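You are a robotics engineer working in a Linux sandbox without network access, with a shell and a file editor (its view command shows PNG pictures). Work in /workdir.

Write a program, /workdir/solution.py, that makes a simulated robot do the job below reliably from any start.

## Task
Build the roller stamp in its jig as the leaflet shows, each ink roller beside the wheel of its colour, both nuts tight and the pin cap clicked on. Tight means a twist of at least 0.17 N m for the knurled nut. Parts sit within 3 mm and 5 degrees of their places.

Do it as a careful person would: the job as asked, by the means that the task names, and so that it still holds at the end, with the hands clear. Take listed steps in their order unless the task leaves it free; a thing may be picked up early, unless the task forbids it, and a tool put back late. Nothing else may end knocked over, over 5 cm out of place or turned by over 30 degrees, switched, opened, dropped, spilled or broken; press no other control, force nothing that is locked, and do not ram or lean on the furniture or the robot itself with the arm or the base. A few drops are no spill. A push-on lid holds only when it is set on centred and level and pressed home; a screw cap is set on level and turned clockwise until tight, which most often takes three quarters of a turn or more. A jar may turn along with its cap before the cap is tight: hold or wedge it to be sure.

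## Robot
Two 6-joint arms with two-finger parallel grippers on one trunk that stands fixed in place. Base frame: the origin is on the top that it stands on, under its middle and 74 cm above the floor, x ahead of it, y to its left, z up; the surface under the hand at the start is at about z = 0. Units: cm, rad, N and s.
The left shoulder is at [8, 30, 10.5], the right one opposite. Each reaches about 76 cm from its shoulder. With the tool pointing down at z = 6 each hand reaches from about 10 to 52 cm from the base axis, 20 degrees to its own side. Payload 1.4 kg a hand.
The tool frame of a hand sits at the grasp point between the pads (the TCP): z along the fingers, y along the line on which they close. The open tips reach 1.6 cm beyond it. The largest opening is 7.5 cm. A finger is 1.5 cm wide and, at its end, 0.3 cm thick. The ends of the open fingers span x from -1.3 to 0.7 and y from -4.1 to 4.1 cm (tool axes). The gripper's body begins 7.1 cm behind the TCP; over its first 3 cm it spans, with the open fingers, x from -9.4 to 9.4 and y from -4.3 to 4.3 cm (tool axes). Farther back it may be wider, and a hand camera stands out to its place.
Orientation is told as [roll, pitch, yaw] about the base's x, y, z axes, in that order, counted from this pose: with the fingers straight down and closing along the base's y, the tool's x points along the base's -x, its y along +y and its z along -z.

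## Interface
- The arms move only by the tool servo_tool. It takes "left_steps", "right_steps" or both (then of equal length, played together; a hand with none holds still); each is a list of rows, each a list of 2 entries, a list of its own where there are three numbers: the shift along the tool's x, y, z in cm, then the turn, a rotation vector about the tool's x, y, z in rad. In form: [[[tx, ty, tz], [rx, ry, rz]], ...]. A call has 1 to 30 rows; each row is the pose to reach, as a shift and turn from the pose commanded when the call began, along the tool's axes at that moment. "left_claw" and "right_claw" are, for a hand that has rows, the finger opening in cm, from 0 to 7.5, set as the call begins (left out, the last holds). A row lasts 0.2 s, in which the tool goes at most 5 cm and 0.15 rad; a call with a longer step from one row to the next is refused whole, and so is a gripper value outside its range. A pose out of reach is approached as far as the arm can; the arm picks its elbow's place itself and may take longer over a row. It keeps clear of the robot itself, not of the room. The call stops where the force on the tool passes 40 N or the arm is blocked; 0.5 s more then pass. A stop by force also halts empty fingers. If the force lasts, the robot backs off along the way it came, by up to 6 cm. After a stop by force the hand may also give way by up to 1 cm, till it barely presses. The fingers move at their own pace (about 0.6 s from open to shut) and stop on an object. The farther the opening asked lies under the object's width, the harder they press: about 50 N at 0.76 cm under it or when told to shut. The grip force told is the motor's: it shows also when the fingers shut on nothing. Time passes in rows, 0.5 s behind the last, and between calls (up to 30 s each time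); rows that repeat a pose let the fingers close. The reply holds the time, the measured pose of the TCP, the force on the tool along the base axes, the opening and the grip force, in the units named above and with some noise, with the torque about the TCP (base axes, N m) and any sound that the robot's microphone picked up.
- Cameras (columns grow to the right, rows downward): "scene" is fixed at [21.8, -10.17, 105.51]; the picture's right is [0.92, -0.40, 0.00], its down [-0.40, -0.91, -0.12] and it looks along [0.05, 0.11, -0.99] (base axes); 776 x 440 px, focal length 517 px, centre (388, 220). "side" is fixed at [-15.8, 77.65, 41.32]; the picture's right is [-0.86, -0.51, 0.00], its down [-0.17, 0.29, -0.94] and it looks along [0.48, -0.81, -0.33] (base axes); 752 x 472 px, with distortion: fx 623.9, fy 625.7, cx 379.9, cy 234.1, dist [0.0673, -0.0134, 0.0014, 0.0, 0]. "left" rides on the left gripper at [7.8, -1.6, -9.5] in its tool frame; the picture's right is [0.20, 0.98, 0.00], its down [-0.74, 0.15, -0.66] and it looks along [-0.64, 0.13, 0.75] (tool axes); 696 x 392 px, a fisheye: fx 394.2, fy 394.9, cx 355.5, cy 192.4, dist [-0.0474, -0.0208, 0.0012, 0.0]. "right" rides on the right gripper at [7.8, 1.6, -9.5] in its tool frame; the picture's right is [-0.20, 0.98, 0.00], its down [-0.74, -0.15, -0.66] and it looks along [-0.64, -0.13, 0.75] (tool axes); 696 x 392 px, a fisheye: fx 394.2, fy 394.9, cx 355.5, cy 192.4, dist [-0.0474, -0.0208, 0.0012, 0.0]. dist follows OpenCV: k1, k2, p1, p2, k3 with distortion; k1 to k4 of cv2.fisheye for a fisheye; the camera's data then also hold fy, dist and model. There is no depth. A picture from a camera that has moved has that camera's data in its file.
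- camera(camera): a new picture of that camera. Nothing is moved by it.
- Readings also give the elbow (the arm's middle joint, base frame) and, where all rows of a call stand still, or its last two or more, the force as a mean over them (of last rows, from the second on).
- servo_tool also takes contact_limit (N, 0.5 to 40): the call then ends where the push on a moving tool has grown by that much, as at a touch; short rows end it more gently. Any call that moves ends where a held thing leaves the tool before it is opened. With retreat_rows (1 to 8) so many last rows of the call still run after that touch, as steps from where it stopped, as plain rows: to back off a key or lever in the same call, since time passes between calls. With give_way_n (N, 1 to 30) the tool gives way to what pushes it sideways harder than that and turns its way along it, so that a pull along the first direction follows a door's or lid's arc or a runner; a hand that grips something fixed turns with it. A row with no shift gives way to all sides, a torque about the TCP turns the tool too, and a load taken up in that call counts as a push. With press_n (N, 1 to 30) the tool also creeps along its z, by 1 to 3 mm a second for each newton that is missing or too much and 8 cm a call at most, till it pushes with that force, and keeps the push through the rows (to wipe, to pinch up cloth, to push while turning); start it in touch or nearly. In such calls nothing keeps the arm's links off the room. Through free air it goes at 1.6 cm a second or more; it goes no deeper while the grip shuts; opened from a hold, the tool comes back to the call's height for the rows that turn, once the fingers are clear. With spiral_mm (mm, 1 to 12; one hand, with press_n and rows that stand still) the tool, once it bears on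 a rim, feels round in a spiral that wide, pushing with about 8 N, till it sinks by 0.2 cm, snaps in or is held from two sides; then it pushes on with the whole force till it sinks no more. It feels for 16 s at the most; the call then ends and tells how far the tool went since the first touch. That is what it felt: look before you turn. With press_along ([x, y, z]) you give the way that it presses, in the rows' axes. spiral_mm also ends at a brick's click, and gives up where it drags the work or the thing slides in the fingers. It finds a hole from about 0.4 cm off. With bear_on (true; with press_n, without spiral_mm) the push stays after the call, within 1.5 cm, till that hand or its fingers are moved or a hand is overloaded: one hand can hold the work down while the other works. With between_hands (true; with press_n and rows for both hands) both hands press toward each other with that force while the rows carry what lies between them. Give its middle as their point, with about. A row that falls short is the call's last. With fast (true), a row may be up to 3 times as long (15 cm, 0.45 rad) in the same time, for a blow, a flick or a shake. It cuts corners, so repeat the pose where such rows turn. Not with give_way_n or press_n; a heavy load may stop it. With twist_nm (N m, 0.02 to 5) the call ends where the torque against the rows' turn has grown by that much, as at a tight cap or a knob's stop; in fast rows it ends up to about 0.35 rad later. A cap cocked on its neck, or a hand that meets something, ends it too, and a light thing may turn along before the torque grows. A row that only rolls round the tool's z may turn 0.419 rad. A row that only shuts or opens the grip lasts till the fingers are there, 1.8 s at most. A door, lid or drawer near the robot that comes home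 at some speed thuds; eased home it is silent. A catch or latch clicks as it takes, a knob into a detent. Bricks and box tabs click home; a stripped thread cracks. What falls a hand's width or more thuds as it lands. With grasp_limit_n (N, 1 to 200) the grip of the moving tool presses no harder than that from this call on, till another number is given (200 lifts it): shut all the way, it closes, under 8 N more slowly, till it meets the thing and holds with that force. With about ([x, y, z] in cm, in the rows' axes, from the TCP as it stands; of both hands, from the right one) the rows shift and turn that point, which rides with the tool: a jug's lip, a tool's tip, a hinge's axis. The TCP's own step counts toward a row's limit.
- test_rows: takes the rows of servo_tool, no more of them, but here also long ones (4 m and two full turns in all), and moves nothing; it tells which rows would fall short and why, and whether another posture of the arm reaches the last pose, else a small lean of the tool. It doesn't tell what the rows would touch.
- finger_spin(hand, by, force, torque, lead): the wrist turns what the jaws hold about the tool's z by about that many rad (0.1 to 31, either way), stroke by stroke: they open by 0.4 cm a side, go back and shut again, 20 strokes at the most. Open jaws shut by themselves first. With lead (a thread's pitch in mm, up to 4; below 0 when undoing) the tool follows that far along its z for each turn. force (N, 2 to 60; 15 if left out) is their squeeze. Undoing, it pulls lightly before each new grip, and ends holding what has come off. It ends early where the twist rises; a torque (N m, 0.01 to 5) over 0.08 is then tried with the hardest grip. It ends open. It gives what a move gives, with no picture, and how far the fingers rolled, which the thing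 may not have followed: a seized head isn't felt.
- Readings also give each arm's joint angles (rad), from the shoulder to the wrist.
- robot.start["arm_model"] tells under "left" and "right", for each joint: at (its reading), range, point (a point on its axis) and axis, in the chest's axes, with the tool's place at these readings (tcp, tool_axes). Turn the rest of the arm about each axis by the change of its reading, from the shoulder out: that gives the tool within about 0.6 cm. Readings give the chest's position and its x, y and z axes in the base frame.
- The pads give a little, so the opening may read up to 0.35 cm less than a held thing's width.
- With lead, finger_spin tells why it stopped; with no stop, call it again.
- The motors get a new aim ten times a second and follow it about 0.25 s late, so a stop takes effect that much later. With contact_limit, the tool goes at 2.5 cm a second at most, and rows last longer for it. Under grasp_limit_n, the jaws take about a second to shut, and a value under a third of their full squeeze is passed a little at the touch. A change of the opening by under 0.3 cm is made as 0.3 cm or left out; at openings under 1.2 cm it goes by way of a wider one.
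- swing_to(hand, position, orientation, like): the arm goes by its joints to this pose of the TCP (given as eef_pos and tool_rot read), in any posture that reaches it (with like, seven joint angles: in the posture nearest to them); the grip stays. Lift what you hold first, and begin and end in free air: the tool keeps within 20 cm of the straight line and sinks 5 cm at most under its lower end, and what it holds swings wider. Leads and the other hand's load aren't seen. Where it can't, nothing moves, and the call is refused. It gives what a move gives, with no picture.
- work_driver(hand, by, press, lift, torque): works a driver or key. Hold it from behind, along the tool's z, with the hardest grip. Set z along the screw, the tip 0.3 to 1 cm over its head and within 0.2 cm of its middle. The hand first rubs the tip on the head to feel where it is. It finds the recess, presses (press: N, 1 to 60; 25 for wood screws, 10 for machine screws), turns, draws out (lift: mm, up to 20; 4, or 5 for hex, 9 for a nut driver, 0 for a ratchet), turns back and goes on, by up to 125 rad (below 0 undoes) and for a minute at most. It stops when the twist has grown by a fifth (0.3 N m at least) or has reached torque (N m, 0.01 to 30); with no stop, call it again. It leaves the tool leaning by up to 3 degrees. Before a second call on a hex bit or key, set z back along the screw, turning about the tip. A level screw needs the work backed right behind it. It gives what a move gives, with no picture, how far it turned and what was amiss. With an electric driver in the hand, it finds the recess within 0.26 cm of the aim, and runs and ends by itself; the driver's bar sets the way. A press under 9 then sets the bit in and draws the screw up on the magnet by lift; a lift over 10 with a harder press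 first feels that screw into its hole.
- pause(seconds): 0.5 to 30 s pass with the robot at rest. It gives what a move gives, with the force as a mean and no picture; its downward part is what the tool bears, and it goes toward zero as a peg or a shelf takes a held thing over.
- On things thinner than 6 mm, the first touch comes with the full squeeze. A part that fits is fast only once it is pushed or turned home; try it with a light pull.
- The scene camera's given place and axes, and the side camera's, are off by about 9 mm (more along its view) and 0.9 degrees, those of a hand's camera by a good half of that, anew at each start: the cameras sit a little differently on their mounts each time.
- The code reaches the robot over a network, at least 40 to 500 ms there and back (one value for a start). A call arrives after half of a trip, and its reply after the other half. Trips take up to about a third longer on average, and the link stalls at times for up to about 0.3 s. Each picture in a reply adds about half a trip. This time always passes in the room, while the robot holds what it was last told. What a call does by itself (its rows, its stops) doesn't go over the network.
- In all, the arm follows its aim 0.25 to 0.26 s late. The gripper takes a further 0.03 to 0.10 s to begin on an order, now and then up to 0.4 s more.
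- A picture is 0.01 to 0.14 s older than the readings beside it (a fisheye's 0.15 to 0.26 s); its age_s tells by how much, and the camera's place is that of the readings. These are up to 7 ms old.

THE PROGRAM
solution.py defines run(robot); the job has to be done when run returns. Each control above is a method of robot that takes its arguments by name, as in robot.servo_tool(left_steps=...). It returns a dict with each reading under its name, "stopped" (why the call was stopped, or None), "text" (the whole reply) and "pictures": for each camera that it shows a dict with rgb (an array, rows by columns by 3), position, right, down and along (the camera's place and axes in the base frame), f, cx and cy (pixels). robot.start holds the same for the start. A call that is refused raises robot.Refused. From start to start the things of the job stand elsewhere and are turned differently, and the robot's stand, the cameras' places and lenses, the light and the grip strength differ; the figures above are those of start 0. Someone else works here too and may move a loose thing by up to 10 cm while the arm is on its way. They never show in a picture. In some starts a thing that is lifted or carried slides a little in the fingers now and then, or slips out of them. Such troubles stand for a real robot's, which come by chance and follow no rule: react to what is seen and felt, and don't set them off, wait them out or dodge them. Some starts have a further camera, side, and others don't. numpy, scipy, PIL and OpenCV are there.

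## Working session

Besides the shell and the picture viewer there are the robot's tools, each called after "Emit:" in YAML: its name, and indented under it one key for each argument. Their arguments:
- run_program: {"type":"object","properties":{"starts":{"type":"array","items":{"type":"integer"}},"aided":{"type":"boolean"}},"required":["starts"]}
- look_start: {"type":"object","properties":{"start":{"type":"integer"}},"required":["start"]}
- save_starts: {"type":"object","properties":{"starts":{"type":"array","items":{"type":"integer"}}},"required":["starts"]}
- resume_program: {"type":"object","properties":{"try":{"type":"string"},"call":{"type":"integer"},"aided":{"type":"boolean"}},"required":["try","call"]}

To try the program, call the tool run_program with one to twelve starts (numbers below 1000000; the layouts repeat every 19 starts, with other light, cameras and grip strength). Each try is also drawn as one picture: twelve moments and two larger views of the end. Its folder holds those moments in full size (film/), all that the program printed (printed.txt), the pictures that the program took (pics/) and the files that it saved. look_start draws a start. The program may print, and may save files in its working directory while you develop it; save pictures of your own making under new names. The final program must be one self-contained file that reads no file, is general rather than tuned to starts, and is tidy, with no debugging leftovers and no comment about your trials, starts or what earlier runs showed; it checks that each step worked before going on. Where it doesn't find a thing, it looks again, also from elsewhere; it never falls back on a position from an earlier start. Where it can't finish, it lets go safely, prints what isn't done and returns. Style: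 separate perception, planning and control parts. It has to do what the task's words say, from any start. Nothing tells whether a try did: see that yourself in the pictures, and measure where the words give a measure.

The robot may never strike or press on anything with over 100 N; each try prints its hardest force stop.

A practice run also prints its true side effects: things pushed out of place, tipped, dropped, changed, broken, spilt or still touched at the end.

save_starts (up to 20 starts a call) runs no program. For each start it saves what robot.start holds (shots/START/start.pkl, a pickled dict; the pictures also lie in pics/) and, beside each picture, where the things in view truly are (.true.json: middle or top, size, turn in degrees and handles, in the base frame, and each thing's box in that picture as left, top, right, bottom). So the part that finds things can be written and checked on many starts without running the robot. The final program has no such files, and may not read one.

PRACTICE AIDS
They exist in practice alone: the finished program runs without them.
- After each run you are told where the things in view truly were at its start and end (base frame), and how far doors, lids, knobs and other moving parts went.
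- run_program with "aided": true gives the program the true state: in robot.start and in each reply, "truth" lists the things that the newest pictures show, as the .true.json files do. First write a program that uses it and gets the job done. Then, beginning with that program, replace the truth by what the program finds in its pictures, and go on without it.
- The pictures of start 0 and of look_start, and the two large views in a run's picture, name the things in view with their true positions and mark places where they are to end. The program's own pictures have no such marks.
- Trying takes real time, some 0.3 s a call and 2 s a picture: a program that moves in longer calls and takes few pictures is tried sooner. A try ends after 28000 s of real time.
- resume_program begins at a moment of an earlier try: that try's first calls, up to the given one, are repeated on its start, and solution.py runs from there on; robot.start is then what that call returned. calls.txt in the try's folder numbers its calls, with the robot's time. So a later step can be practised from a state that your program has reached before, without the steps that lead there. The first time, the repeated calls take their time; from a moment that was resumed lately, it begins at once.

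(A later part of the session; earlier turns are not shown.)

Emit:
run_program:
  starts: [21,23,25,26,28,31,33,43,55,51,56,38]
  aided: true

```text
start 21: the program ran to its end; ended at 2135 s after 1292 calls; force stops 0; side effects: none; picture: runs/039_start21/film.png
truly, at the start (base frame, cm): red picture wheel middle [24.4, 12.1, 0.6], turned 25.0 degrees; red ink roller middle [27.0, -14.6, 1.0], turned 20.0 degrees; yellow picture wheel middle [36.8, 21.6, 0.6], turned -78.0 degrees; spacer ring middle [43.7, 29.6, 0.4], turned 153.0 degrees; yellow ink roller middle [29.6, -21.0, 1.0], turned 149.0 degrees; green picture wheel middle [15.3, 19.8, 0.6], turned -85.0 degrees; spacer ring middle [30.7, 20.3, 0.4], turned 70.0 degrees; green ink roller middle [37.5, -18.8, 1.0], turned 37.0 degrees; blue picture wheel middle [36.5, 30.1, 0.6], turned -106.0 degrees; spacer ring middle [10.8, 11.7, 0.4], turned 176.0 degrees; blue ink roller middle [15.6, -3.5, 1.0], turned 138.0 degrees; purple picture wheel middle [29.2, 36.0, 0.6], turned 176.0 degrees; spacer ring middle [23.3, 0.3, 0.4], turned 156.0 degrees; purple ink roller middle [36.1, -13.0, 1.0], turned -61.0 degrees; wooden grip middle [43.1, -18.3, 4.8], turned 177.0 degrees; side plate middle [44.0, 7.0, 1.3], turned -90.0 degrees
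truly, at the end (base frame, cm): red picture wheel middle [33.9, 9.2, 2.5], turned -127.0 degrees; red ink roller middle [34.0, 5.6, 2.6], turned 11.0 degrees; yellow picture wheel middle [34.0, 9.3, 4.4], turned 42.0 degrees; spacer ring middle [34.0, 9.2, 9.1], turned 142.0 degrees; yellow ink roller middle [34.0, 5.6, 4.5], turned 158.0 degrees; green picture wheel middle [34.0, 9.3, 6.3], turned -5.0 degrees; spacer ring middle [34.0, 9.2, 5.4], turned 80.0 degrees; green ink roller middle [34.0, 5.6, 6.4], turned 107.0 degrees; blue picture wheel middle [34.0, 9.2, 8.2], turned 74.0 degrees; spacer ring middle [34.0, 9.2, 3.5], turned -40.0 degrees; blue ink roller middle [34.0, 5.6, 8.3], turned 128.0 degrees; purple picture wheel middle [33.9, 9.2, 10.1], turned -165.0 degrees; spacer ring middle [33.9, 9.2, 7.2], turned 20.0 degrees; purple ink roller middle [34.0, 5.6, 10.2], turned -8.0 degrees; wooden grip middle [34.1, -3.3, 6.4], turned -163.0 degrees; side plate middle [34.0, 3.0, 11.2], turned -89.0 degrees
1292 The stamp is built.

start 23: the program ran to its end; ended at 2072 s after 1427 calls; force stops 0; side effects: none; picture: runs/039_start23/film.png
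truly, at the start (base frame, cm): red picture wheel middle [34.0, 18.1, 0.6], turned -94.0 degrees; red ink roller middle [29.8, -23.2, 1.0], turned -55.0 degrees; yellow picture wheel middle [44.5, 22.4, 0.6], turned -105.0 degrees; spacer ring middle [24.3, 10.7, 0.4], turned -97.0 degrees; yellow ink roller middle [26.2, -12.2, 1.0], turned -107.0 degrees; green picture wheel middle [25.1, 24.4, 0.6], turned -139.0 degrees; spacer ring middle [15.6, -1.9, 0.4], turned 175.0 degrees; green ink roller middle [36.2, -15.6, 1.0], turned 106.0 degrees; blue picture wheel middle [36.3, 31.0, 0.6], turned 115.0 degrees; spacer ring middle [25.6, -28.2, 0.4], turned 69.0 degrees; blue ink roller middle [19.0, -11.4, 1.0], turned 176.0 degrees; purple picture wheel middle [16.4, 23.9, 0.6], turned -100.0 degrees; spacer ring middle [40.5, 16.7, 0.4], turned 87.0 degrees; purple ink roller middle [22.8, -5.0, 1.0], turned 102.0 degrees; wooden grip middle [19.8, -17.7, 4.8], turned 144.0 degrees; side plate middle [44.0, 7.0, 1.3], turned -90.0 degrees
truly, at the end (base frame, cm): red picture wheel middle [34.0, 9.3, 2.5], turned -63.0 degrees; red ink roller middle [34.0, 5.6, 2.6], turned -16.0 degrees; yellow picture wheel middle [34.0, 9.2, 4.4], turned -115.0 degrees; yellow ink roller middle [34.0, 5.6, 4.5], turned -136.0 degrees; green picture wheel middle [34.0, 9.3, 6.3], turned -39.0 degrees; spacer ring middle [34.0, 9.3, 7.2], turned 68.0 degrees; green ink roller middle [34.0, 5.6, 6.4], turned 128.0 degrees; blue picture wheel middle [34.0, 9.3, 8.2], turned 96.0 degrees; spacer ring middle [33.9, 9.3, 9.1], turned 170.0 degrees; blue ink roller middle [34.0, 5.6, 8.3], turned 177.0 degrees; purple picture wheel middle [33.9, 9.3, 10.1], turned -40.0 degrees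; spacer ring middle [33.9, 9.3, 3.5], turned 80.0 degrees; purple ink roller middle [34.0, 5.6, 10.2], turned 67.0 degrees; wooden grip middle [34.0, -3.2, 6.4], turned 167.0 degrees; side plate middle [33.9, 3.1, 11.2], turned -89.0 degrees; knurled nut middle [34.0, 9.3, 12.3], turned -95.0 degrees
1427 The stamp is built.

start 25: the program ran to its end; ended at 2439 s after 1407 calls; force stops 0; side effects: none; picture: runs/039_start25/film.png
truly, at the start (base frame, cm): red picture wheel middle [30.4, 21.2, 0.6], turned -125.0 degrees; red ink roller middle [29.7, -16.3, 1.0], turned -37.0 degrees; yellow picture wheel middle [47.3, 23.4, 0.6], turned -83.0 degrees; spacer ring middle [18.2, -6.5, 0.4], turned 45.0 degrees; yellow ink roller middle [22.5, -21.5, 1.0], turned 126.0 degrees; green picture wheel middle [22.4, 13.0, 0.6], turned 30.0 degrees; spacer ring middle [43.2, -23.9, 0.4], turned 19.0 degrees; green ink roller middle [34.5, -17.5, 1.0], turned -106.0 degrees; blue picture wheel middle [41.9, 31.7, 0.6], turned -4.0 degrees; spacer ring middle [34.7, -22.5, 0.4], turned -154.0 degrees; blue ink roller middle [23.7, 1.8, 1.0], turned 56.0 degrees; purple picture wheel middle [27.3, 35.0, 0.6], turned -173.0 degrees; spacer ring middle [14.5, 17.7, 0.4], turned -134.0 degrees; purple ink roller middle [34.7, -11.4, 1.0], turned -109.0 degrees; wooden grip middle [27.7, -5.2, 4.8], turned 46.0 degrees; side plate middle [44.0, 7.0, 1.3], turned -90.0 degrees
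truly, at the end (base frame, cm): red picture wheel middle [34.0, 9.2, 2.5], turned 48.0 degrees; red ink roller middle [34.0, 5.5, 2.6], turned 74.0 degrees; yellow picture wheel middle [34.0, 9.2, 4.4], turned -157.0 degrees; spacer ring middle [34.0, 9.2, 5.4], turned -97.0 degrees; yellow ink roller middle [34.0, 5.5, 4.5], turned -110.0 degrees; green picture wheel middle [34.0, 9.2, 6.3], turned -164.0 degrees; spacer ring middle [34.0, 9.2, 9.1], turned 81.0 degrees; green ink roller middle [34.0, 5.5, 6.4], turned -95.0 degrees; blue picture wheel middle [34.0, 9.2, 8.2], turned -24.0 degrees; spacer ring middle [34.0, 9.2, 7.2], turned -144.0 degrees; blue ink roller middle [34.0, 5.5, 8.3], turned -70.0 degrees; purple picture wheel middle [34.0, 9.2, 10.1], turned -99.0 degrees; spacer ring middle [34.0, 9.2, 3.5], turned -33.0 degrees; purple ink roller middle [34.0, 5.5, 10.2], turned 174.0 degrees; wooden grip middle [34.1, -3.4, 6.4], turned 62.0 degrees; side plate middle [33.9, 2.9, 11.2], turned -89.0 degrees
163 mounting the green wheel: the green wheel is not where it was seen
1212 tightening the nut: the right hand can't get where it should
1407 The stamp is built.

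start 26: the program ran to its end; ended at 1915 s after 1260 calls; force stops 0; side effects: none; picture: runs/039_start26/film.png
truly, at the start (base frame, cm): red picture wheel middle [32.5, 22.4, 0.6], turned -82.0 degrees; red ink roller middle [44.5, -24.5, 1.0], turned -162.0 degrees; yellow picture wheel middle [45.2, 21.9, 0.6], turned 150.0 degrees; spacer ring middle [20.5, 12.2, 0.4], turned -144.0 degrees; yellow ink roller middle [36.8, -19.3, 1.0], turned -13.0 degrees; green picture wheel middle [19.1, 18.1, 0.6], turned 97.0 degrees; spacer ring middle [38.6, -11.4, 0.4], turned 115.0 degrees; green ink roller middle [28.3, -13.4, 1.0], turned -96.0 degrees; blue picture wheel middle [38.6, 34.7, 0.6], turned 148.0 degrees; spacer ring middle [38.0, -27.6, 0.4], turned -147.0 degrees; blue ink roller middle [20.6, 0.6, 1.0], turned -150.0 degrees; purple picture wheel middle [17.2, 30.5, 0.6], turned -125.0 degrees; spacer ring middle [47.9, 12.8, 0.4], turned -93.0 degrees; purple ink roller middle [24.2, -5.8, 1.0], turned 42.0 degrees; wooden grip middle [18.3, -4.2, 4.8], turned -2.0 degrees; side plate middle [44.0, 7.0, 1.3], turned -90.0 degrees
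truly, at the end (base frame, cm): red picture wheel middle [34.0, 9.2, 2.5], turned -86.0 degrees; red ink roller middle [34.0, 5.5, 2.6], turned -115.0 degrees; yellow picture wheel middle [34.0, 9.2, 4.4], turned 79.0 degrees; spacer ring middle [34.0, 9.2, 3.5], turned -175.0 degrees; yellow ink roller middle [34.0, 5.5, 4.5], turned 5.0 degrees; green picture wheel middle [33.9, 9.2, 6.3], turned 28.0 degrees; spacer ring middle [33.9, 9.2, 7.2], turned 117.0 degrees; green ink roller middle [34.0, 5.5, 6.4], turned -97.0 degrees; blue picture wheel middle [33.9, 9.2, 8.2], turned 57.0 degrees; spacer ring middle [34.0, 9.2, 5.4], turned -37.0 degrees; blue ink roller middle [34.0, 5.6, 8.3], turned -117.0 degrees; purple picture wheel middle [33.9, 9.2, 10.1], turned -95.0 degrees; purple ink roller middle [34.0, 5.6, 10.2], turned -49.0 degrees; wooden grip middle [34.0, -3.3, 6.4], turned -24.0 degrees; side plate middle [34.0, 3.0, 11.2], turned -89.0 degrees; knurled nut middle [34.0, 9.2, 12.3], turned 173.0 degrees
1260 The stamp is built.

start 28: the program ran to its end; ended at 1983 s after 1266 calls; force stops 0; side effects: none; picture: runs/039_start28/film.png
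truly, at the start (base frame, cm): red picture wheel middle [31.7, 20.8, 0.6], turned -83.0 degrees; red ink roller middle [16.7, -17.3, 1.0], turned 169.0 degrees; yellow picture wheel middle [46.2, 21.6, 0.6], turned -116.0 degrees; spacer ring middle [14.1, 17.3, 0.4], turned 61.0 degrees; yellow ink roller middle [30.1, -18.6, 1.0], turned 90.0 degrees; green picture wheel middle [18.6, 7.7, 0.6], turned 179.0 degrees; spacer ring middle [11.2, -14.1, 0.4], turned -145.0 degrees; green ink roller middle [44.5, -9.0, 1.0], turned 3.0 degrees; blue picture wheel middle [36.3, 29.8, 0.6], turned -101.0 degrees; spacer ring middle [24.4, 8.7, 0.4], turned 70.0 degrees; blue ink roller middle [16.6, -8.1, 1.0], turned -168.0 degrees; purple picture wheel middle [28.8, 28.2, 0.6], turned 20.0 degrees; spacer ring middle [35.5, -12.4, 0.4], turned -149.0 degrees; purple ink roller middle [21.4, -6.2, 1.0], turned 169.0 degrees; wooden grip middle [39.7, -25.3, 4.8], turned -1.0 degrees; side plate middle [44.0, 7.0, 1.3], turned -90.0 degrees
truly, at the end (base frame, cm): red picture wheel middle [33.9, 9.1, 2.5], turned 117.0 degrees; red ink roller middle [34.0, 5.5, 2.6], turned 163.0 degrees; yellow picture wheel middle [33.9, 9.1, 4.4], turned 174.0 degrees; spacer ring middle [33.9, 9.1, 7.2], turned 162.0 degrees; yellow ink roller middle [34.0, 5.5, 4.5], turned 107.0 degrees; green picture wheel middle [33.9, 9.1, 6.3], turned -122.0 degrees; spacer ring middle [33.9, 9.1, 5.4], turned -105.0 degrees; green ink roller middle [34.0, 5.5, 6.4], turned -5.0 degrees; blue picture wheel middle [33.9, 9.1, 8.2], turned 177.0 degrees; spacer ring middle [33.9, 9.1, 3.5], turned 98.0 degrees; blue ink roller middle [34.0, 5.5, 8.3], turned -129.0 degrees; purple picture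 wheel middle [33.9, 9.2, 10.1], turned -50.0 degrees; spacer ring middle [33.9, 9.1, 9.1], turned -128.0 degrees; purple ink roller middle [34.0, 5.5, 10.2], turned 153.0 degrees; wooden grip middle [34.1, -3.4, 6.4], turned 21.0 degrees; side plate middle [34.0, 2.9, 11.2], turned -89.0 degrees
1266 The stamp is built.

start 31: the program ran to its end; ended at 2288 s after 1321 calls; force stops 0; side effects: none; picture: runs/039_start31/film.png
truly, at the start (base frame, cm): red picture wheel middle [32.6, 22.5, 0.6], turned 65.0 degrees; red ink roller middle [29.5, -22.2, 1.0], turned -48.0 degrees; yellow picture wheel middle [41.1, 22.4, 0.6], turned -114.0 degrees; spacer ring middle [47.9, 20.6, 0.4], turned -171.0 degrees; yellow ink roller middle [35.7, -24.4, 1.0], turned -36.0 degrees; green picture wheel middle [16.3, 5.6, 0.6], turned 161.0 degrees; spacer ring middle [28.9, 13.3, 0.4], turned -64.0 degrees; green ink roller middle [37.3, -15.1, 1.0], turned -79.0 degrees; blue picture wheel middle [46.1, 33.8, 0.6], turned -112.0 degrees; spacer ring middle [48.9, 4.7, 0.4], turned -167.0 degrees; blue ink roller middle [11.9, -12.1, 1.0], turned -92.0 degrees; purple picture wheel middle [38.7, 30.6, 0.6], turned 4.0 degrees; spacer ring middle [31.0, -32.5, 0.4], turned -58.0 degrees; purple ink roller middle [21.3, -9.9, 1.0], turned -2.0 degrees; wooden grip middle [50.9, -23.2, 4.8], turned 50.0 degrees; side plate middle [44.0, 7.0, 1.3], turned -90.0 degrees
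truly, at the end (base frame, cm): red picture wheel middle [33.9, 9.2, 2.5], turned -110.0 degrees; red ink roller middle [34.0, 5.5, 2.6], turned -20.0 degrees; yellow picture wheel middle [33.9, 9.2, 4.4], turned 71.0 degrees; spacer ring middle [33.9, 9.2, 3.5], turned 17.0 degrees; yellow ink roller middle [34.0, 5.5, 4.5], turned 91.0 degrees; green picture wheel middle [33.9, 9.2, 6.3], turned -153.0 degrees; green ink roller middle [34.0, 5.5, 6.4], turned -58.0 degrees; blue picture wheel middle [33.9, 9.2, 8.2], turned -124.0 degrees; spacer ring middle [33.9, 9.2, 7.2], turned 106.0 degrees; blue ink roller middle [34.0, 5.5, 8.3], turned -153.0 degrees; purple picture wheel middle [33.9, 9.2, 10.1], turned -180.0 degrees; spacer ring middle [33.9, 9.2, 5.4], turned 76.0 degrees; purple ink roller middle [34.0, 5.5, 10.2], turned -21.0 degrees; wooden grip middle [33.9, -3.4, 6.4], turned 87.0 degrees; side plate middle [33.9, 3.0, 11.3], turned -90.0 degrees; knurled nut middle [34.0, 9.2, 12.3], turned -29.0 degrees
1321 The stamp is built.

start 33: the program ran to its end; ended at 2366 s after 1357 calls; force stops 0; side effects: none; picture: runs/039_start33/film.png
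truly, at the start (base frame, cm): red picture wheel middle [32.0, 12.6, 0.6], turned 53.0 degrees; red ink roller middle [24.6, -8.3, 1.0], turned 111.0 degrees; yellow picture wheel middle [44.0, 20.3, 0.6], turned 167.0 degrees; spacer ring middle [32.1, -25.8, 0.4], turned 35.0 degrees; yellow ink roller middle [41.2, -27.6, 1.0], turned -6.0 degrees; green picture wheel middle [9.6, 8.4, 0.6], turned -16.0 degrees; spacer ring middle [19.5, 7.0, 0.4], turned 42.0 degrees; green ink roller middle [43.2, -10.9, 1.0], turned -13.0 degrees; blue picture wheel middle [48.9, 29.4, 0.6], turned -43.0 degrees; spacer ring middle [46.6, -18.9, 0.4], turned -134.0 degrees; blue ink roller middle [12.7, -3.7, 1.0], turned 51.0 degrees; purple picture wheel middle [26.5, 24.3, 0.6], turned 171.0 degrees; spacer ring middle [25.9, -35.1, 0.4], turned 24.0 degrees; purple ink roller middle [18.4, -6.9, 1.0], turned 139.0 degrees; wooden grip middle [38.4, -34.0, 4.8], turned 113.0 degrees; side plate middle [44.0, 2.0, 1.3], turned -90.0 degrees
truly, at the end (base frame, cm): red picture wheel middle [33.9, 4.3, 2.5], turned -78.0 degrees; red ink roller middle [34.0, 0.6, 2.6], turned 131.0 degrees; yellow picture wheel middle [34.0, 4.3, 4.4], turned 112.0 degrees; spacer ring middle [34.0, 4.3, 7.2], turned 89.0 degrees; yellow ink roller middle [34.0, 0.6, 4.5], turned 162.0 degrees; green picture wheel middle [34.0, 4.3, 6.3], turned 61.0 degrees; spacer ring middle [33.9, 4.3, 3.5], turned 15.0 degrees; green ink roller middle [34.0, 0.6, 6.4], turned 48.0 degrees; blue picture wheel middle [34.0, 4.3, 8.2], turned -120.0 degrees; spacer ring middle [34.0, 4.3, 9.1], turned -100.0 degrees; blue ink roller middle [34.0, 0.6, 8.3], turned 108.0 degrees; purple picture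 wheel middle [34.0, 4.2, 10.1], turned 133.0 degrees; spacer ring middle [34.0, 4.2, 5.4], turned 159.0 degrees; purple ink roller middle [34.0, 0.6, 10.2], turned 168.0 degrees; wooden grip middle [34.0, -8.3, 6.4], turned 160.0 degrees; side plate middle [34.0, -2.0, 11.2], turned -89.0 degrees
333 mounting the purple wheel: the purple wheel is not where it was seen
1357 The stamp is built.

start 43: the program ran to its end; ended at 2034 s after 1374 calls; force stops 0; side effects: none; picture: runs/039_start43/film.png
truly, at the start (base frame, cm): red picture wheel middle [33.5, 20.7, 0.6], turned -79.0 degrees; red ink roller middle [13.8, -13.1, 1.0], turned -134.0 degrees; yellow picture wheel middle [43.3, 20.2, 0.6], turned 44.0 degrees; spacer ring middle [32.5, 30.9, 0.4], turned 177.0 degrees; yellow ink roller middle [46.4, -12.5, 1.0], turned -170.0 degrees; green picture wheel middle [20.7, 8.4, 0.6], turned -86.0 degrees; spacer ring middle [21.5, 30.3, 0.4], turned -46.0 degrees; green ink roller middle [41.3, -12.1, 1.0], turned -85.0 degrees; blue picture wheel middle [40.2, 36.3, 0.6], turned 56.0 degrees; spacer ring middle [38.5, -32.8, 0.4], turned -111.0 degrees; blue ink roller middle [12.2, -4.7, 1.0], turned 97.0 degrees; purple picture wheel middle [20.5, 22.9, 0.6], turned -62.0 degrees; spacer ring middle [25.9, -10.1, 0.4], turned 50.0 degrees; purple ink roller middle [34.3, -22.2, 1.0], turned 106.0 degrees; wooden grip middle [55.0, -26.5, 4.8], turned -166.0 degrees; side plate middle [44.0, 7.0, 1.3], turned -90.0 degrees
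truly, at the end (base frame, cm): red picture wheel middle [33.9, 9.4, 2.5], turned -51.0 degrees; red ink roller middle [34.0, 5.7, 2.6], turned -143.0 degrees; yellow picture wheel middle [33.9, 9.3, 4.4], turned 43.0 degrees; spacer ring middle [33.9, 9.3, 7.2], turned 156.0 degrees; yellow ink roller middle [34.0, 5.6, 4.5], turned -82.0 degrees; green picture wheel middle [33.9, 9.3, 6.3], turned -37.0 degrees; green ink roller middle [34.0, 5.7, 6.4], turned -82.0 degrees; blue picture wheel middle [33.9, 9.3, 8.2], turned -137.0 degrees; spacer ring middle [33.9, 9.3, 9.1], turned 1.0 degrees; blue ink roller middle [34.0, 5.7, 8.3], turned 85.0 degrees; purple picture wheel middle [33.9, 9.3, 10.1], turned 14.0 degrees; spacer ring middle [33.9, 9.4, 5.4], turned -56.0 degrees; purple ink roller middle [34.0, 5.7, 10.2], turned 134.0 degrees; wooden grip middle [34.1, -3.2, 6.4], turned -128.0 degrees; side plate middle [34.0, 3.1, 11.2], turned -89.0 degrees; knurled nut middle [34.0, 9.3, 12.3], turned -4.0 degrees
520 mounting the side plate: stopped in row 6 (left hand): the held thing left the tool; the commanded pose is now
538 mounting the side plate: stopped in row 5 (right hand): the held thing left the tool; the commanded pose is no
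1374 The stamp is built.

start 55: the program ran to its end; ended at 2852 s after 1640 calls; force stops 0; side effects: none; picture: runs/039_start55/film.png
truly, at the start (base frame, cm): red picture wheel middle [29.1, 11.4, 0.6], turned 146.0 degrees; red ink roller middle [14.8, -18.6, 1.0], turned -57.0 degrees; yellow picture wheel middle [39.7, 19.3, 0.6], turned 113.0 degrees; spacer ring middle [26.3, -32.9, 0.4], turned 161.0 degrees; yellow ink roller middle [27.4, -27.3, 1.0], turned 51.0 degrees; green picture wheel middle [18.6, 18.4, 0.6], turned 105.0 degrees; spacer ring middle [15.4, -6.5, 0.4], turned -166.0 degrees; green ink roller middle [28.0, -21.5, 1.0], turned -80.0 degrees; blue picture wheel middle [41.6, 28.7, 0.6], turned -37.0 degrees; spacer ring middle [35.4, 10.1, 0.4], turned -18.0 degrees; blue ink roller middle [9.9, -18.4, 1.0], turned -110.0 degrees; purple picture wheel middle [26.8, 26.0, 0.6], turned -164.0 degrees; spacer ring middle [12.1, 1.6, 0.4], turned 127.0 degrees; purple ink roller middle [21.2, -11.4, 1.0], turned -154.0 degrees; wooden grip middle [1.7, -8.8, 4.8], turned 23.0 degrees; side plate middle [39.0, 2.0, 1.3], turned -90.0 degrees
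truly, at the end (base frame, cm): red picture wheel middle [28.9, 4.3, 2.5], turned 131.0 degrees; red ink roller middle [28.9, 0.6, 2.6], turned -55.0 degrees; yellow picture wheel middle [28.9, 4.3, 4.4], turned 95.0 degrees; spacer ring middle [28.9, 4.3, 7.2], turned -71.0 degrees; yellow ink roller middle [29.0, 0.7, 4.5], turned 78.0 degrees; green picture wheel middle [28.9, 4.3, 6.3], turned -173.0 degrees; spacer ring middle [28.9, 4.3, 5.4], turned -95.0 degrees; green ink roller middle [29.0, 0.7, 6.4], turned -75.0 degrees; blue picture wheel middle [28.9, 4.3, 8.2], turned 126.0 degrees; spacer ring middle [28.9, 4.4, 9.1], turned -68.0 degrees; blue ink roller middle [29.0, 0.7, 8.3], turned 105.0 degrees; purple picture wheel middle [28.9, 4.4, 10.1], turned -83.0 degrees; spacer ring middle [28.9, 4.3, 3.5], turned -118.0 degrees; purple ink roller middle [29.0, 0.7, 10.2], turned 156.0 degrees; wooden grip middle [29.1, -8.2, 6.4], turned 73.0 degrees; side plate middle [29.0, -1.9, 11.2], turned -89.0 degrees
687 mounting the grip: the grip is not where it was seen
725 mounting the grip: the grip is not where it was seen
770 mounting the grip: the grip is not where it was seen
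814 mounting the grip: the grip is not where it was seen
1640 The stamp is built.

start 51: the program ran to its end; ended at 1241 s after 539 calls; force stops 0; side effects: none; picture: runs/039_start51/film.png
truly, at the start (base frame, cm): red picture wheel middle [33.8, 41.8, 0.6], turned -97.0 degrees; red ink roller middle [18.1, -2.3, 1.0], turned -145.0 degrees; yellow picture wheel middle [42.9, 41.4, 0.6], turned -72.0 degrees; spacer ring middle [45.8, 35.0, 0.4], turned 179.0 degrees; yellow ink roller middle [37.6, 2.2, 1.0], turned 161.0 degrees; green picture wheel middle [21.2, 24.1, 0.6], turned -61.0 degrees; spacer ring middle [28.2, 3.7, 0.4], turned -47.0 degrees; green ink roller middle [46.2, 9.0, 1.0], turned -74.0 degrees; blue picture wheel middle [34.8, 50.3, 0.6], turned -113.0 degrees; spacer ring middle [26.4, 43.6, 0.4], turned -21.0 degrees; blue ink roller middle [21.3, 3.8, 1.0], turned 21.0 degrees; purple picture wheel middle [13.2, 44.3, 0.6], turned 102.0 degrees; spacer ring middle [33.0, 6.3, 0.4], turned -76.0 degrees; purple ink roller middle [38.1, 7.3, 1.0], turned -91.0 degrees; wooden grip middle [14.0, 12.5, 4.8], turned -55.0 degrees; side plate middle [44.0, 27.0, 1.3], turned -90.0 degrees
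truly, at the end (base frame, cm): red picture wheel middle [34.0, 29.2, 2.6], turned 95.0 degrees; red ink roller middle [18.1, -2.3, 1.0], turned -145.0 degrees; yellow picture wheel middle [34.0, 29.1, 4.4], turned -91.0 degrees; spacer ring middle [45.8, 35.0, 0.4], turned 179.0 degrees; yellow ink roller middle [37.6, 2.2, 1.0], turned 161.0 degrees; green picture wheel middle [34.0, 29.2, 6.3], turned 40.0 degrees; spacer ring middle [33.9, 29.2, 7.3], turned -17.0 degrees; green ink roller middle [46.2, 9.0, 1.0], turned -74.0 degrees; blue picture wheel middle [34.0, 29.2, 8.2], turned -140.0 degrees; spacer ring middle [34.0, 29.2, 3.5], turned 150.0 degrees; blue ink roller middle [21.3, 3.8, 1.0], turned 21.0 degrees; spacer ring middle [34.0, 29.2, 5.4], turned 161.0 degrees; purple ink roller middle [38.1, 7.3, 1.0], turned -91.0 degrees; wooden grip middle [14.0, 12.5, 4.8], turned -55.0 degrees; side plate middle [44.0, 27.0, 1.3], turned -90.0 degrees; knurled nut middle [44.5, 13.7, 0.6], turned -43.0 degrees
251 mounting the spacer: the spacer is not where it was seen
263 mounting the spacer: no spacer can be taken to its rod
275 mounting the spacer: no spacer can be taken to its rod
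281 mounting the spacer: the spacer is not where it was seen
327 mounting the spacer: the spacer is not where it was seen
368 mounting the spacer: no spacer can be taken to its rod
414 mounting the spacer: the spacer is not where it was seen
455 mounting the spacer: no spacer can be taken to its rod
496 mounting the spacer: no spacer can be taken to its rod
537 mounting the spacer: no spacer can be taken to its rod
539 Not done: mounting the spacer, mounting the purple wheel, mounting the red roller, mounting the yellow roller,

start 56: the program ran to its end; ended at 2073 s after 1444 calls; force stops 0; side effects: none; picture: runs/039_start56/film.png
truly, at the start (base frame, cm): red picture wheel middle [22.1, 34.7, 0.6], turned -126.0 degrees; red ink roller middle [34.7, 12.5, 1.0], turned 81.0 degrees; yellow picture wheel middle [36.5, 48.4, 0.6], turned 116.0 degrees; spacer ring middle [39.7, 65.3, 0.4], turned -16.0 degrees; yellow ink roller middle [30.7, 6.0, 1.0], turned -82.0 degrees; green picture wheel middle [24.1, 43.1, 0.6], turned 17.0 degrees; spacer ring middle [43.5, 23.1, 0.4], turned -162.0 degrees; green ink roller middle [45.2, 17.9, 1.0], turned 157.0 degrees; blue picture wheel middle [46.4, 65.4, 0.6], turned -123.0 degrees; spacer ring middle [18.6, 22.8, 0.4], turned -152.0 degrees; blue ink roller middle [14.4, 12.6, 1.0], turned -82.0 degrees; purple picture wheel middle [25.9, 51.3, 0.6], turned -115.0 degrees; spacer ring middle [13.4, 58.8, 0.4], turned -128.0 degrees; purple ink roller middle [24.6, 21.2, 1.0], turned 106.0 degrees; wooden grip middle [56.8, 5.9, 4.8], turned 115.0 degrees; side plate middle [44.0, 37.0, 1.3], turned -90.0 degrees
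truly, at the end (base frame, cm): red picture wheel middle [33.9, 39.2, 2.5], turned -46.0 degrees; red ink roller middle [34.0, 35.6, 2.6], turned -80.0 degrees; yellow picture wheel middle [34.0, 39.2, 4.4], turned 128.0 degrees; spacer ring middle [33.9, 39.2, 7.2], turned -62.0 degrees; yellow ink roller middle [34.0, 35.5, 4.5], turned -31.0 degrees; green picture wheel middle [33.9, 39.3, 6.3], turned 37.0 degrees; spacer ring middle [33.9, 39.2, 9.1], turned -54.0 degrees; green ink roller middle [34.0, 35.5, 6.4], turned -172.0 degrees; blue picture wheel middle [33.9, 39.2, 8.2], turned -102.0 degrees; spacer ring middle [34.0, 39.2, 5.4], turned 73.0 degrees; blue ink roller middle [34.0, 35.5, 8.3], turned -112.0 degrees; purple picture wheel middle [33.9, 39.2, 10.1], turned 66.0 degrees; spacer ring middle [33.9, 39.2, 3.5], turned 26.0 degrees; purple ink roller middle [34.0, 35.5, 10.2], turned 101.0 degrees; wooden grip middle [34.1, 26.7, 6.4], turned 115.0 degrees; side plate middle [33.9, 33.0, 11.2], turned -90.0 degrees
458 mounting the grip: no grip can be taken to its rod
502 mounting the side plate: stopped in row 6 (left hand): the held thing left the tool; the commanded pose is now
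1444 The stamp is built.

start 38: the program ran to its end; ended at 2167 s after 1322 calls; force stops 0; side effects: none; picture: runs/039_start38/film.png
truly, at the start (base frame, cm): red picture wheel middle [20.2, 6.6, 0.6], turned -93.0 degrees; red ink roller middle [26.5, -9.9, 1.0], turned 63.0 degrees; yellow picture wheel middle [42.7, 22.1, 0.6], turned -14.0 degrees; spacer ring middle [15.7, -0.8, 0.4], turned -148.0 degrees; yellow ink roller middle [28.9, -21.0, 1.0], turned -112.0 degrees; green picture wheel middle [19.3, 23.1, 0.6], turned 49.0 degrees; spacer ring middle [46.8, 5.1, 0.4], turned -144.0 degrees; green ink roller middle [47.3, -14.5, 1.0], turned -88.0 degrees; blue picture wheel middle [38.2, 34.7, 0.6], turned -85.0 degrees; spacer ring middle [47.1, 15.7, 0.4], turned 2.0 degrees; blue ink roller middle [14.5, -10.5, 1.0], turned -142.0 degrees; purple picture wheel middle [33.2, 22.6, 0.6], turned -3.0 degrees; spacer ring middle [20.6, -15.1, 0.4], turned -47.0 degrees; purple ink roller middle [28.3, -15.9, 1.0], turned -97.0 degrees; wooden grip middle [54.2, -24.0, 4.8], turned -172.0 degrees; side plate middle [44.0, 7.0, 1.3], turned -90.0 degrees
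truly, at the end (base frame, cm): red picture wheel middle [34.0, 9.2, 2.5], turned -53.0 degrees; red ink roller middle [34.0, 5.6, 2.6], turned 76.0 degrees; yellow picture wheel middle [34.0, 9.2, 4.4], turned -22.0 degrees; spacer ring middle [34.0, 9.2, 7.2], turned -100.0 degrees; yellow ink roller middle [34.0, 5.6, 4.5], turned -104.0 degrees; green picture wheel middle [34.0, 9.2, 6.3], turned 121.0 degrees; spacer ring middle [34.0, 9.2, 9.1], turned -163.0 degrees; green ink roller middle [34.0, 5.5, 6.4], turned -16.0 degrees; blue picture wheel middle [34.0, 9.2, 8.2], turned 89.0 degrees; spacer ring middle [34.0, 9.2, 5.4], turned 22.0 degrees; blue ink roller middle [34.0, 5.5, 8.3], turned -151.0 degrees; purple picture wheel middle [34.0, 9.2, 10.1], turned 25.0 degrees; spacer ring middle [34.0, 9.2, 3.5], turned -5.0 degrees; purple ink roller middle [34.0, 5.6, 10.2], turned -129.0 degrees; wooden grip middle [34.0, -3.3, 6.4], turned -133.0 degrees; side plate middle [34.0, 3.0, 11.2], turned -90.0 degrees
510 mounting the side plate: stopped in row 6 (left hand): the held thing left the tool; the commanded pose is now
530 mounting the side plate: stopped in row 8 (right hand): the held thing left the tool; the commanded pose is no
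777 tightening the nut: the left hand can't get where it should
1322 The stamp is built.
```

```bash
cd /workdir; for s in 43 56 38; do echo "--- $s"; grep -n "side plate" runs/039_start$s/lines.txt | head -3; awk '/== 15/,/== 16/' runs/039_start$s/lines.txt | cut -c1-220 | head -60; done
```

```text
--- 43
315: 503   924 == 16 mounting the side plate
316: 506   930 take side plate left tilt 0.20 yaw -1.57 [43.48  6.94] score 1.00 cost 1.34
322: 520   952 !! mounting the side plate: stopped in row 6 (left hand): the held thing left the tool; the commanded pose is now the measured one
 471   868 == 15 mounting the grip
 474   875 take grip right tilt 0.45 yaw 0.00 [ 54.23 -26.45] score 0.87 cost 6.07
 477   882     near grip(54.3,-26.7)86
 477   882     part 0.71/198 x2 1 
 480   886     part 0.83/211 x2 0 
 483   892     slide take err [-0.02  0.04 -0.09] z 5.64
 487   898     slide take err [-0.02 -0.13 -0.13] z 8.60
 488   898     load 0.64/262 x2 2 LOW
 488   898     load 0.61/273 x2 1 LOW
 488   898     load 0.61/271 x2 4 LOW
 488   898     load 0.65/277 x2 18 LOW
 488   898     load 0.48/261 x2 9 LOW
 488   898     load 0.44/262 x2 3 LOW
 488   898     load 0.44/242 x2 5 LOW
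 488   898     held shift [ 0.3   0.   -0.09] turn [ 0.    0.03 -0.  ] w 2.77
 491   905     load 0.79/178 x2 4 
 491   905     held shift [ 0.03 -0.   -0.16] turn [-0.   -0.02  0.  ] w 2.77
 491   905     jig 0.80/298 x2 1 
 497   912     hover [-0.03 -0.03  0.24] beside (0, 0, 0) release 0.00
 498   914     slide thread err [-0.13 -0.09  0.23] z 16.85
 499   918     slide mount err [-0.07 -0.14  0.16] z 7.33
 501   921     slide mount err [0.1  0.14 0.26] z 9.12
 502   921     jig 0.67/913 x2 4 
 503   924     presence 0.50
 503   924 == 16 mounting the side plate
--- 56
297: 485   903 == 16 mounting the side plate
299: 489   914 take side plate left tilt 0.00 yaw -1.57 [43.78 36.84] score 0.93 cost 0.69
305: 502   939 !! mounting the side plate: stopped in row 6 (left hand): the held thing left the tool; the commanded pose is now the measured one
 455   845 == 15 mounting the grip
 458   851 !! mounting the grip: no grip can be taken to its rod
 458   851 == 15 mounting the grip
 459   851 take grip left tilt -0.60 yaw -2.62 [56.83  5.93] score 0.90 cost 7.37
 463   865     near nut(47.8,22.8)95 nut(46.3,4.3)92 grip(56.4,5.6)88 pin cap(38.3,26.9)63
 463   865     part 0.72/113 x2 1 
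 466   869     part 0.74/128 x2 2 
 469   875     slide take err [-0.12 -0.01 -0.24] z 5.33
 473   882     slide take err [ 0.11 -0.18  0.04] z 8.61
 474   882     load 0.69/226 x2 0 
 474   882     held shift [-0.05 -0.    0.05] turn [-0. -0. -0.] w 2.81
 477   888     load 0.69/223 x2 0 
 477   888     held shift [-0.05 -0.    0.  ] turn [ 0. -0.  0.] w 2.81
 477   888     jig 0.91/434 x2 4 
 479   891     hover [0.02 0.03 0.33] beside (0, 0, 0) release 0.00
 480   893     slide thread err [0.07 0.   0.11] z 16.57
 481   897     slide mount err [ 0.18 -0.11  0.07] z 7.08
 483   900     slide mount err [ 0.21 -0.19  0.26] z 8.65
 484   900     jig 0.85/683 x2 6 
 485   903     presence 0.35
 485   903 == 16 mounting the side plate
--- 38
300: 494   957 == 16 mounting the side plate
301: 497   964 take side plate left tilt 0.20 yaw -1.57 [43.39  6.51] score 1.00 cost 1.31
308: 510   988 !! mounting the side plate: stopped in row 6 (left hand): the held thing left the tool; the commanded pose is now the measured one
 464   901 == 15 mounting the grip
 467   908 take grip right tilt 0.32 yaw 0.00 [ 53.35 -24.53] score 0.88 cost 2.09
 470   915     near grip(53.1,-24.7)86
 470   915     part 0.80/190 x2 1 
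 473   920     part 0.87/221 x2 0 
 476   926     slide take err [ 0.04 -0.02  0.1 ] z 5.83
 480   933     slide take err [-0.22 -0.04 -0.32] z 8.41
 481   933     load 0.80/305 x2 7 
 481   933     held shift [ 0.32  0.   -0.24] turn [-0.    0.01  0.  ] w 2.81
 484   939     load 0.92/182 x2 0 
 484   939     held shift [-0.01  0.01  0.02] turn [-0.  0.  0.] w 2.81
 484   939     jig 0.79/343 x2 0 
 488   945     hover [ 0.02 -0.02  0.47] beside (0, 0, 0) release 0.00
 489   947     slide thread err [-0.04 -0.02 -0.01] z 16.82
 490   952     slide mount err [-0.14 -0.08  0.01] z 7.39
 492   954     slide mount err [-0.07  0.12  0.17] z 9.05
 493   954     jig 0.67/1119 x2 4 
 494   957     presence 0.59
 494   957 == 16 mounting the side plate
```

```bash
cd /workdir; awk '/== 7/,0' runs/039_start51/lines.txt | cut -c1-200 | head -120
```

```text
 215   478 == 7 mounting the blue wheel
 218   484 take blue wheel left tilt 0.00 yaw -1.05 [33.84 50.85] score 0.92 cost 0.57
 221   494     near blue whe(33.6,51.2)90
 221   494     part 0.98/145 x2 0 
 224   498     part 0.94/162 x2 0 
 225   501     slide take err [-0.06  0.19  0.18] z 1.91
 230   509     slide take err [ 0.13 -0.15  0.22] z 4.95
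 231   509     load 0.79/175 x2 0 
 231   509     held shift [ 0.02  0.01 -0.06] turn [-0.   -0.01 -0.  ] w 4.72
 234   515     load 0.87/174 x2 0 
 234   515     held shift [ 0.02  0.   -0.  ] turn [-0.    0.01 -0.  ] w 4.72
 234   515     jig 0.90/387 x2 1 
 238   521     hover [ 0.04 -0.02  0.41] beside (0, 0, 0) release 0.00
 239   524     slide thread err [0.04 0.04 0.16] z 12.98
 240   526     slide mount err [-0.01 -0.01 -0.03] z 9.39
 242   529     slide mount err [0.26 0.07 0.27] z 11.15
 243   529     jig 0.84/698 x2 3 
 244   532     presence 0.61
 244   532 == 8 mounting the spacer
 248   541 NEW spacer [41.3  22.18] 0.75
 248   541 take spacer left tilt 0.60 yaw 0.17 [41.3  22.18] score 0.75 cost 47.18
 251   566     near green ro(45.3,9.8)85
 251   566     part 0.11/47 x2 1 LOW
 251   566 !! mounting the spacer: the spacer is not where it was seen
 253   574 == 8 mounting the spacer
 257   581     near yellow r(36.8,3.2)93 nut(43.8,5.3)93 nut(43.4,14.7)93 purple r(37.2,8.3)93 green ro(45.0,10.1)83
 260   588     near pin cap(44.6,36.2)83 green ro(45.6,10.1)81
 263   593     near nut(44.4,4.7)97 yellow r(37.1,2.7)93 purple r(37.6,7.9)92 nut(43.9,14.3)92 green ro(45.6,9.7)87
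 263   593 !! mounting the spacer: no spacer can be taken to its rod
 265   600 == 8 mounting the spacer
 269   607     near nut(43.9,5.3)93 yellow r(36.8,3.2)93 nut(43.5,14.7)92 purple r(37.2,8.3)92 green ro(45.0,10.1)83
 272   613     near green ro(45.6,10.1)82 pin cap(44.6,36.3)81
 275   619     near nut(44.4,4.7)96 yellow r(37.1,2.7)93 nut(43.9,14.3)93 purple r(37.6,7.8)92 green ro(45.6,9.6)87
 275   619 !! mounting the spacer: no spacer can be taken to its rod
 277   626 == 8 mounting the spacer
 278   626 take spacer left tilt 0.45 yaw -0.17 [41.06 33.29] score 0.77 cost 63.54
 281   649     near pin cap(46.5,27.8)73 spacer(46.6,33.3)63
 281   649     part 0.26/31 x2 4 LOW
 281   649 !! mounting the spacer: the spacer is not where it was seen
 283   655 == 8 mounting the spacer
 287   662     near nut(43.8,5.3)93 yellow r(36.8,3.2)93 nut(43.5,14.7)93 purple r(37.2,8.3)91 green ro(45.1,10.0)82
 290   668     near pin cap(44.6,36.2)84 green ro(45.6,10.1)80
 293   674     near nut(44.6,4.7)96 yellow r(37.2,2.6)93 nut(44.0,14.3)93 purple r(37.7,7.7)90 green ro(45.7,9.6)86
 296   680     near nut(43.8,5.2)94 yellow r(36.8,3.0)94 purple r(37.2,8.2)93 nut(43.4,14.5)93 green ro(45.0,10.1)85
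 299   685     near pin cap(7.5,2.5)95 red roll(17.8,-2.4)94 yellow r(37.1,2.8)92 nut(43.6,14.6)91 green ro(45.4,9.9)84
 302   692     near nut(43.6,14.3)96 nut(44.3,4.8)93 yellow r(37.0,2.6)92 purple r(37.5,7.8)91 green ro(45.4,9.6)86
 307   705     mount 0.94/282 x2 0 
 307   705     near nut(44.4,5.5)91 nut(37.5,3.9)78 red roll(44.0,-62.6)64 nut(39.4,-56.7)64 nut(42.1,-23.7)63
 310   711     near red roll(44.6,-63.1)63 nut(36.7,-61.9)54 nut(29.8,-62.4)49
 313   717     near nut(43.7,14.3)96 nut(44.2,4.8)95 yellow r(37.1,2.8)93 purple r(37.5,7.9)93 green ro(45.4,9.6)89
 316   723     near nut(43.8,14.6)94 yellow r(37.0,3.0)94 purple r(37.5,8.1)93 nut(44.3,5.0)93 red roll(17.7,-1.9)93
 319   728     near yellow r(37.1,2.8)94 grip(13.3,12.5)94 pin cap(7.6,2.9)93 purple r(37.6,8.0)93 nut(43.9,14.5)93
 322   734     near nut(43.9,14.4)95 purple r(37.6,8.0)94 yellow r(37.1,2.8)93 grip(13.3,12.7)92 nut(44.2,4.9)90
 324   757 take spacer left tilt 0.60 yaw 0.17 [41.28 22.15] score 0.76 cost 68.46
 327   764     near nut(44.1,4.8)89 green ro(45.3,9.8)85 pin cap(46.3,20.7)63
 327   764     part 0.07/28 x2 2 LOW
 327   764 !! mounting the spacer: the spacer is not where it was seen
 329   772 == 8 mounting the spacer
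 333   778     near yellow r(36.8,3.2)93 nut(43.9,5.3)93 nut(43.5,14.7)93 purple r(37.3,8.3)92 green ro(45.1,10.1)83
 336   784     near green ro(45.6,10.1)82 pin cap(44.6,36.2)81
 339   790     near nut(44.5,4.7)97 yellow r(37.2,2.7)94 nut(43.9,14.3)93 purple r(37.7,7.8)92 green ro(45.6,9.7)86
 342   796     near nut(43.9,5.1)95 nut(43.3,14.6)94 purple r(37.2,8.2)93 yellow r(36.8,3.0)93 green ro(45.1,10.0)84
 345   801     near pin cap(7.5,2.6)94 purple r(37.5,8.0)94 yellow r(37.0,2.8)94 red roll(17.8,-2.2)93 nut(43.6,14.6)93
 348   807     near nut(43.6,14.3)95 nut(44.2,4.7)93 yellow r(37.0,2.6)93 purple r(37.4,7.8)92 green ro(45.3,9.6)85
 353   821     near nut(44.5,5.5)92 nut(37.5,3.9)78 red roll(44.0,-62.6)66 nut(42.2,-23.7)63 nut(39.3,-56.6)63
 356   827     near red roll(44.6,-63.1)65 nut(36.7,-62.0)52 nut(29.8,-62.4)50 grip(62.3,-34.8)49
 359   832     near nut(43.8,14.6)96 yellow r(37.1,3.0)94 nut(44.4,5.1)94 purple r(37.6,8.2)93 green ro(45.6,9.9)90
 362   838     near nut(43.8,14.5)95 yellow r(37.1,2.9)95 purple r(37.5,8.1)93 red roll(17.7,-1.9)93 nut(44.3,5.0)93
 365   844     near grip(13.3,12.5)94 yellow r(37.2,2.9)93 purple r(37.8,8.1)93 pin cap(7.6,2.9)93 red roll(17.8,-2.0)92
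 368   850     near nut(44.0,14.5)94 yellow r(37.2,2.8)93 purple r(37.6,8.0)93 grip(13.3,12.6)92 nut(44.4,4.9)90
 368   850 !! mounting the spacer: no spacer can be taken to its rod
 370   858 == 8 mounting the spacer
 374   865     near nut(43.5,14.7)93 nut(43.9,5.2)92 yellow r(36.8,3.2)92 purple r(37.3,8.2)91 green ro(45.1,10.0)84
 377   871     near nut(44.0,14.6)91 pin cap(44.6,36.3)83 green ro(45.6,10.1)82
 380   876     near nut(44.4,4.7)97 yellow r(37.2,2.6)94 nut(43.9,14.3)93 purple r(37.6,7.9)91 green ro(45.6,9.6)86
 383   883     near nut(43.8,5.4)95 yellow r(36.8,3.2)94 purple r(37.2,8.3)93 nut(43.4,14.9)92 green ro(45.0,10.2)86
 386   888     near pin cap(7.5,2.6)94 purple r(37.5,8.0)94 red roll(17.7,-2.3)94 yellow r(37.0,2.9)93 nut(43.6,14.7)91
 389   894     near nut(43.6,14.3)96 nut(44.2,4.7)93 yellow r(37.0,2.6)92 purple r(37.5,7.8)92 green ro(45.3,9.7)86
 394   908     near nut(44.3,5.1)91 nut(39.3,-56.7)65 red roll(44.0,-62.8)63 nut(42.0,-23.8)63 grip(37.8,-56.3)62
 397   914     near red roll(44.7,-63.2)62 nut(36.8,-62.2)54 nut(29.8,-62.4)50
 400   920     near nut(43.9,14.6)95 yellow r(37.1,3.0)94 nut(44.4,5.1)94 purple r(37.6,8.2)93 green ro(45.6,9.9)87
 403   926     near nut(43.8,14.6)95 purple r(37.5,8.1)93 yellow r(37.1,3.0)93 red roll(17.7,-1.9)93 nut(44.3,5.0)93
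 406   932     near yellow r(37.1,2.9)94 grip(13.3,12.5)94 purple r(37.5,7.9)93 pin cap(7.6,2.9)93 nut(43.8,14.4)93
 409   938     near nut(44.0,14.5)94 yellow r(37.2,2.9)93 purple r(37.6,8.0)92 grip(13.4,12.8)92 yellow r(44.1,4.7)90
 411   960 take spacer left tilt 0.60 yaw 0.17 [41.28 22.15] score 0.76 cost 83.46
 414   968     near nut(44.1,4.8)90 green ro(45.3,9.8)84
 414   968     part 0.16/45 x2 2 LOW
 414   968 !! mounting the spacer: the spacer is not where it was seen
 416   975 == 8 mounting the spacer
 420   982     near nut(43.8,5.3)93 nut(43.5,14.7)93 yellow r(36.8,3.2)92 purple r(37.3,8.3)92 green ro(45.1,10.1)83
 423   988     near green ro(45.5,10.1)82 pin cap(44.5,36.2)80
 426   993     near nut(44.4,4.7)96 nut(43.9,14.3)94 yellow r(37.1,2.7)93 purple r(37.6,7.9)91 green ro(45.6,9.7)86
 429  1000     near nut(43.9,5.2)94 nut(43.4,14.7)93 yellow r(36.8,3.1)93 purple r(37.2,8.2)92 red roll(17.7,-2.0)86
 432  1005     near pin cap(7.5,2.6)94 red roll(17.7,-2.3)93 yellow r(37.1,2.8)92 nut(43.6,14.6)92 green ro(45.4,9.9)83
 435  1011     near nut(43.6,14.3)95 nut(44.2,4.7)93 purple r(37.5,7.8)92 yellow r(37.0,2.6)91 green ro(45.4,9.6)87
 440  1025     near nut(44.5,5.6)91 nut(37.5,3.8)78 red roll(44.0,-62.5)67 nut(39.3,-56.7)63 pin cap(54.1,-32.7)56
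 443  1031     near red roll(44.6,-63.1)66 nut(36.6,-61.9)54 nut(29.8,-62.5)48
 446  1037     near nut(43.9,14.7)95 nut(44.4,5.0)94 yellow r(37.1,3.0)94 purple r(37.5,8.1)93 green ro(45.5,9.9)87
 449  1043     near yellow r(37.1,3.0)94 nut(43.9,14.7)94 purple r(37.6,8.2)94 red roll(17.7,-1.9)93 nut(44.4,5.1)93
 452  1049     near purple r(37.6,7.9)94 yellow r(37.1,2.7)94 grip(13.3,12.7)94 pin cap(7.6,2.7)93 red roll(17.8,-2.1)93
 455  1055     near nut(44.0,14.5)94 purple r(37.6,8.0)93 yellow r(37.2,2.8)92 grip(13.3,12.6)92 side pla(43.1,27.8)91
 455  1055 !! mounting the spacer: no spacer can be taken to its rod
 457  1064 == 8 mounting the spacer
 461  1070     near nut(43.8,5.3)93 nut(43.4,14.7)93 yellow r(36.8,3.2)93 purple r(37.2,8.3)92 green ro(45.1,10.1)82
 464  1077     near green ro(45.6,10.1)81 pin cap(44.6,36.3)80
 467  1082     near nut(44.4,4.7)97 yellow r(37.1,2.7)94 nut(43.9,14.3)93 purple r(37.6,7.8)93 green ro(45.6,9.7)86
 470  1088     near nut(43.9,5.1)95 yellow r(36.8,3.1)94 nut(43.4,14.7)93 purple r(37.2,8.2)93 green ro(45.1,10.1)85
 473  1093     near purple r(37.5,8.1)94 pin cap(7.5,2.7)94 red roll(17.8,-2.2)93 yellow r(37.0,2.9)93 nut(43.5,14.8)92
 476  1099     near nut(43.6,14.3)96 nut(44.2,4.8)94 purple r(37.4,7.8)92 yellow r(37.1,2.6)91 green ro(45.3,9.7)87
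 481  1113     near nut(44.4,5.5)92 nut(37.5,3.9)76 nut(39.4,-56.7)65 red roll(44.0,-62.6)65 nut(42.1,-23.7)62
 484  1119     near red roll(44.6,-63.2)64 nut(36.8,-62.2)56 nut(29.7,-62.5)49
 487  1125     near nut(44.4,5.0)95 yellow r(37.1,2.9)95 nut(43.9,14.6)94 purple r(37.6,8.1)92 green ro(45.6,9.9)89
 490  1131     near nut(43.8,14.6)95 yellow r(37.0,2.9)94 nut(44.3,5.0)93 purple r(37.4,8.1)93 red roll(17.6,-1.9)93
 493  1137     near grip(13.3,12.5)94 yellow r(37.1,2.9)93 pin cap(7.5,2.9)93 red roll(17.8,-2.0)93 purple r(37.6,8.0)92
 496  1143     near nut(44.0,14.5)94 purple r(37.6,8.0)93 grip(13.4,12.8)92 yellow r(37.2,2.8)92 side pla(43.1,27.9)91
 496  1143 !! mounting the spacer: no spacer can be taken to its rod
 498  1152 == 8 mounting the spacer
 502  1159     near nut(43.4,14.7)93 nut(43.9,5.3)93 yellow r(36.8,3.2)93 purple r(37.3,8.2)92 green ro(45.0,10.1)82
 505  1166     near pin cap(44.6,36.3)82 green ro(45.6,10.1)80
 508  1171     near nut(44.4,4.7)97 nut(43.9,14.3)93 yellow r(37.2,2.6)93 purple r(37.6,7.9)91 green ro(45.6,9.6)86
```

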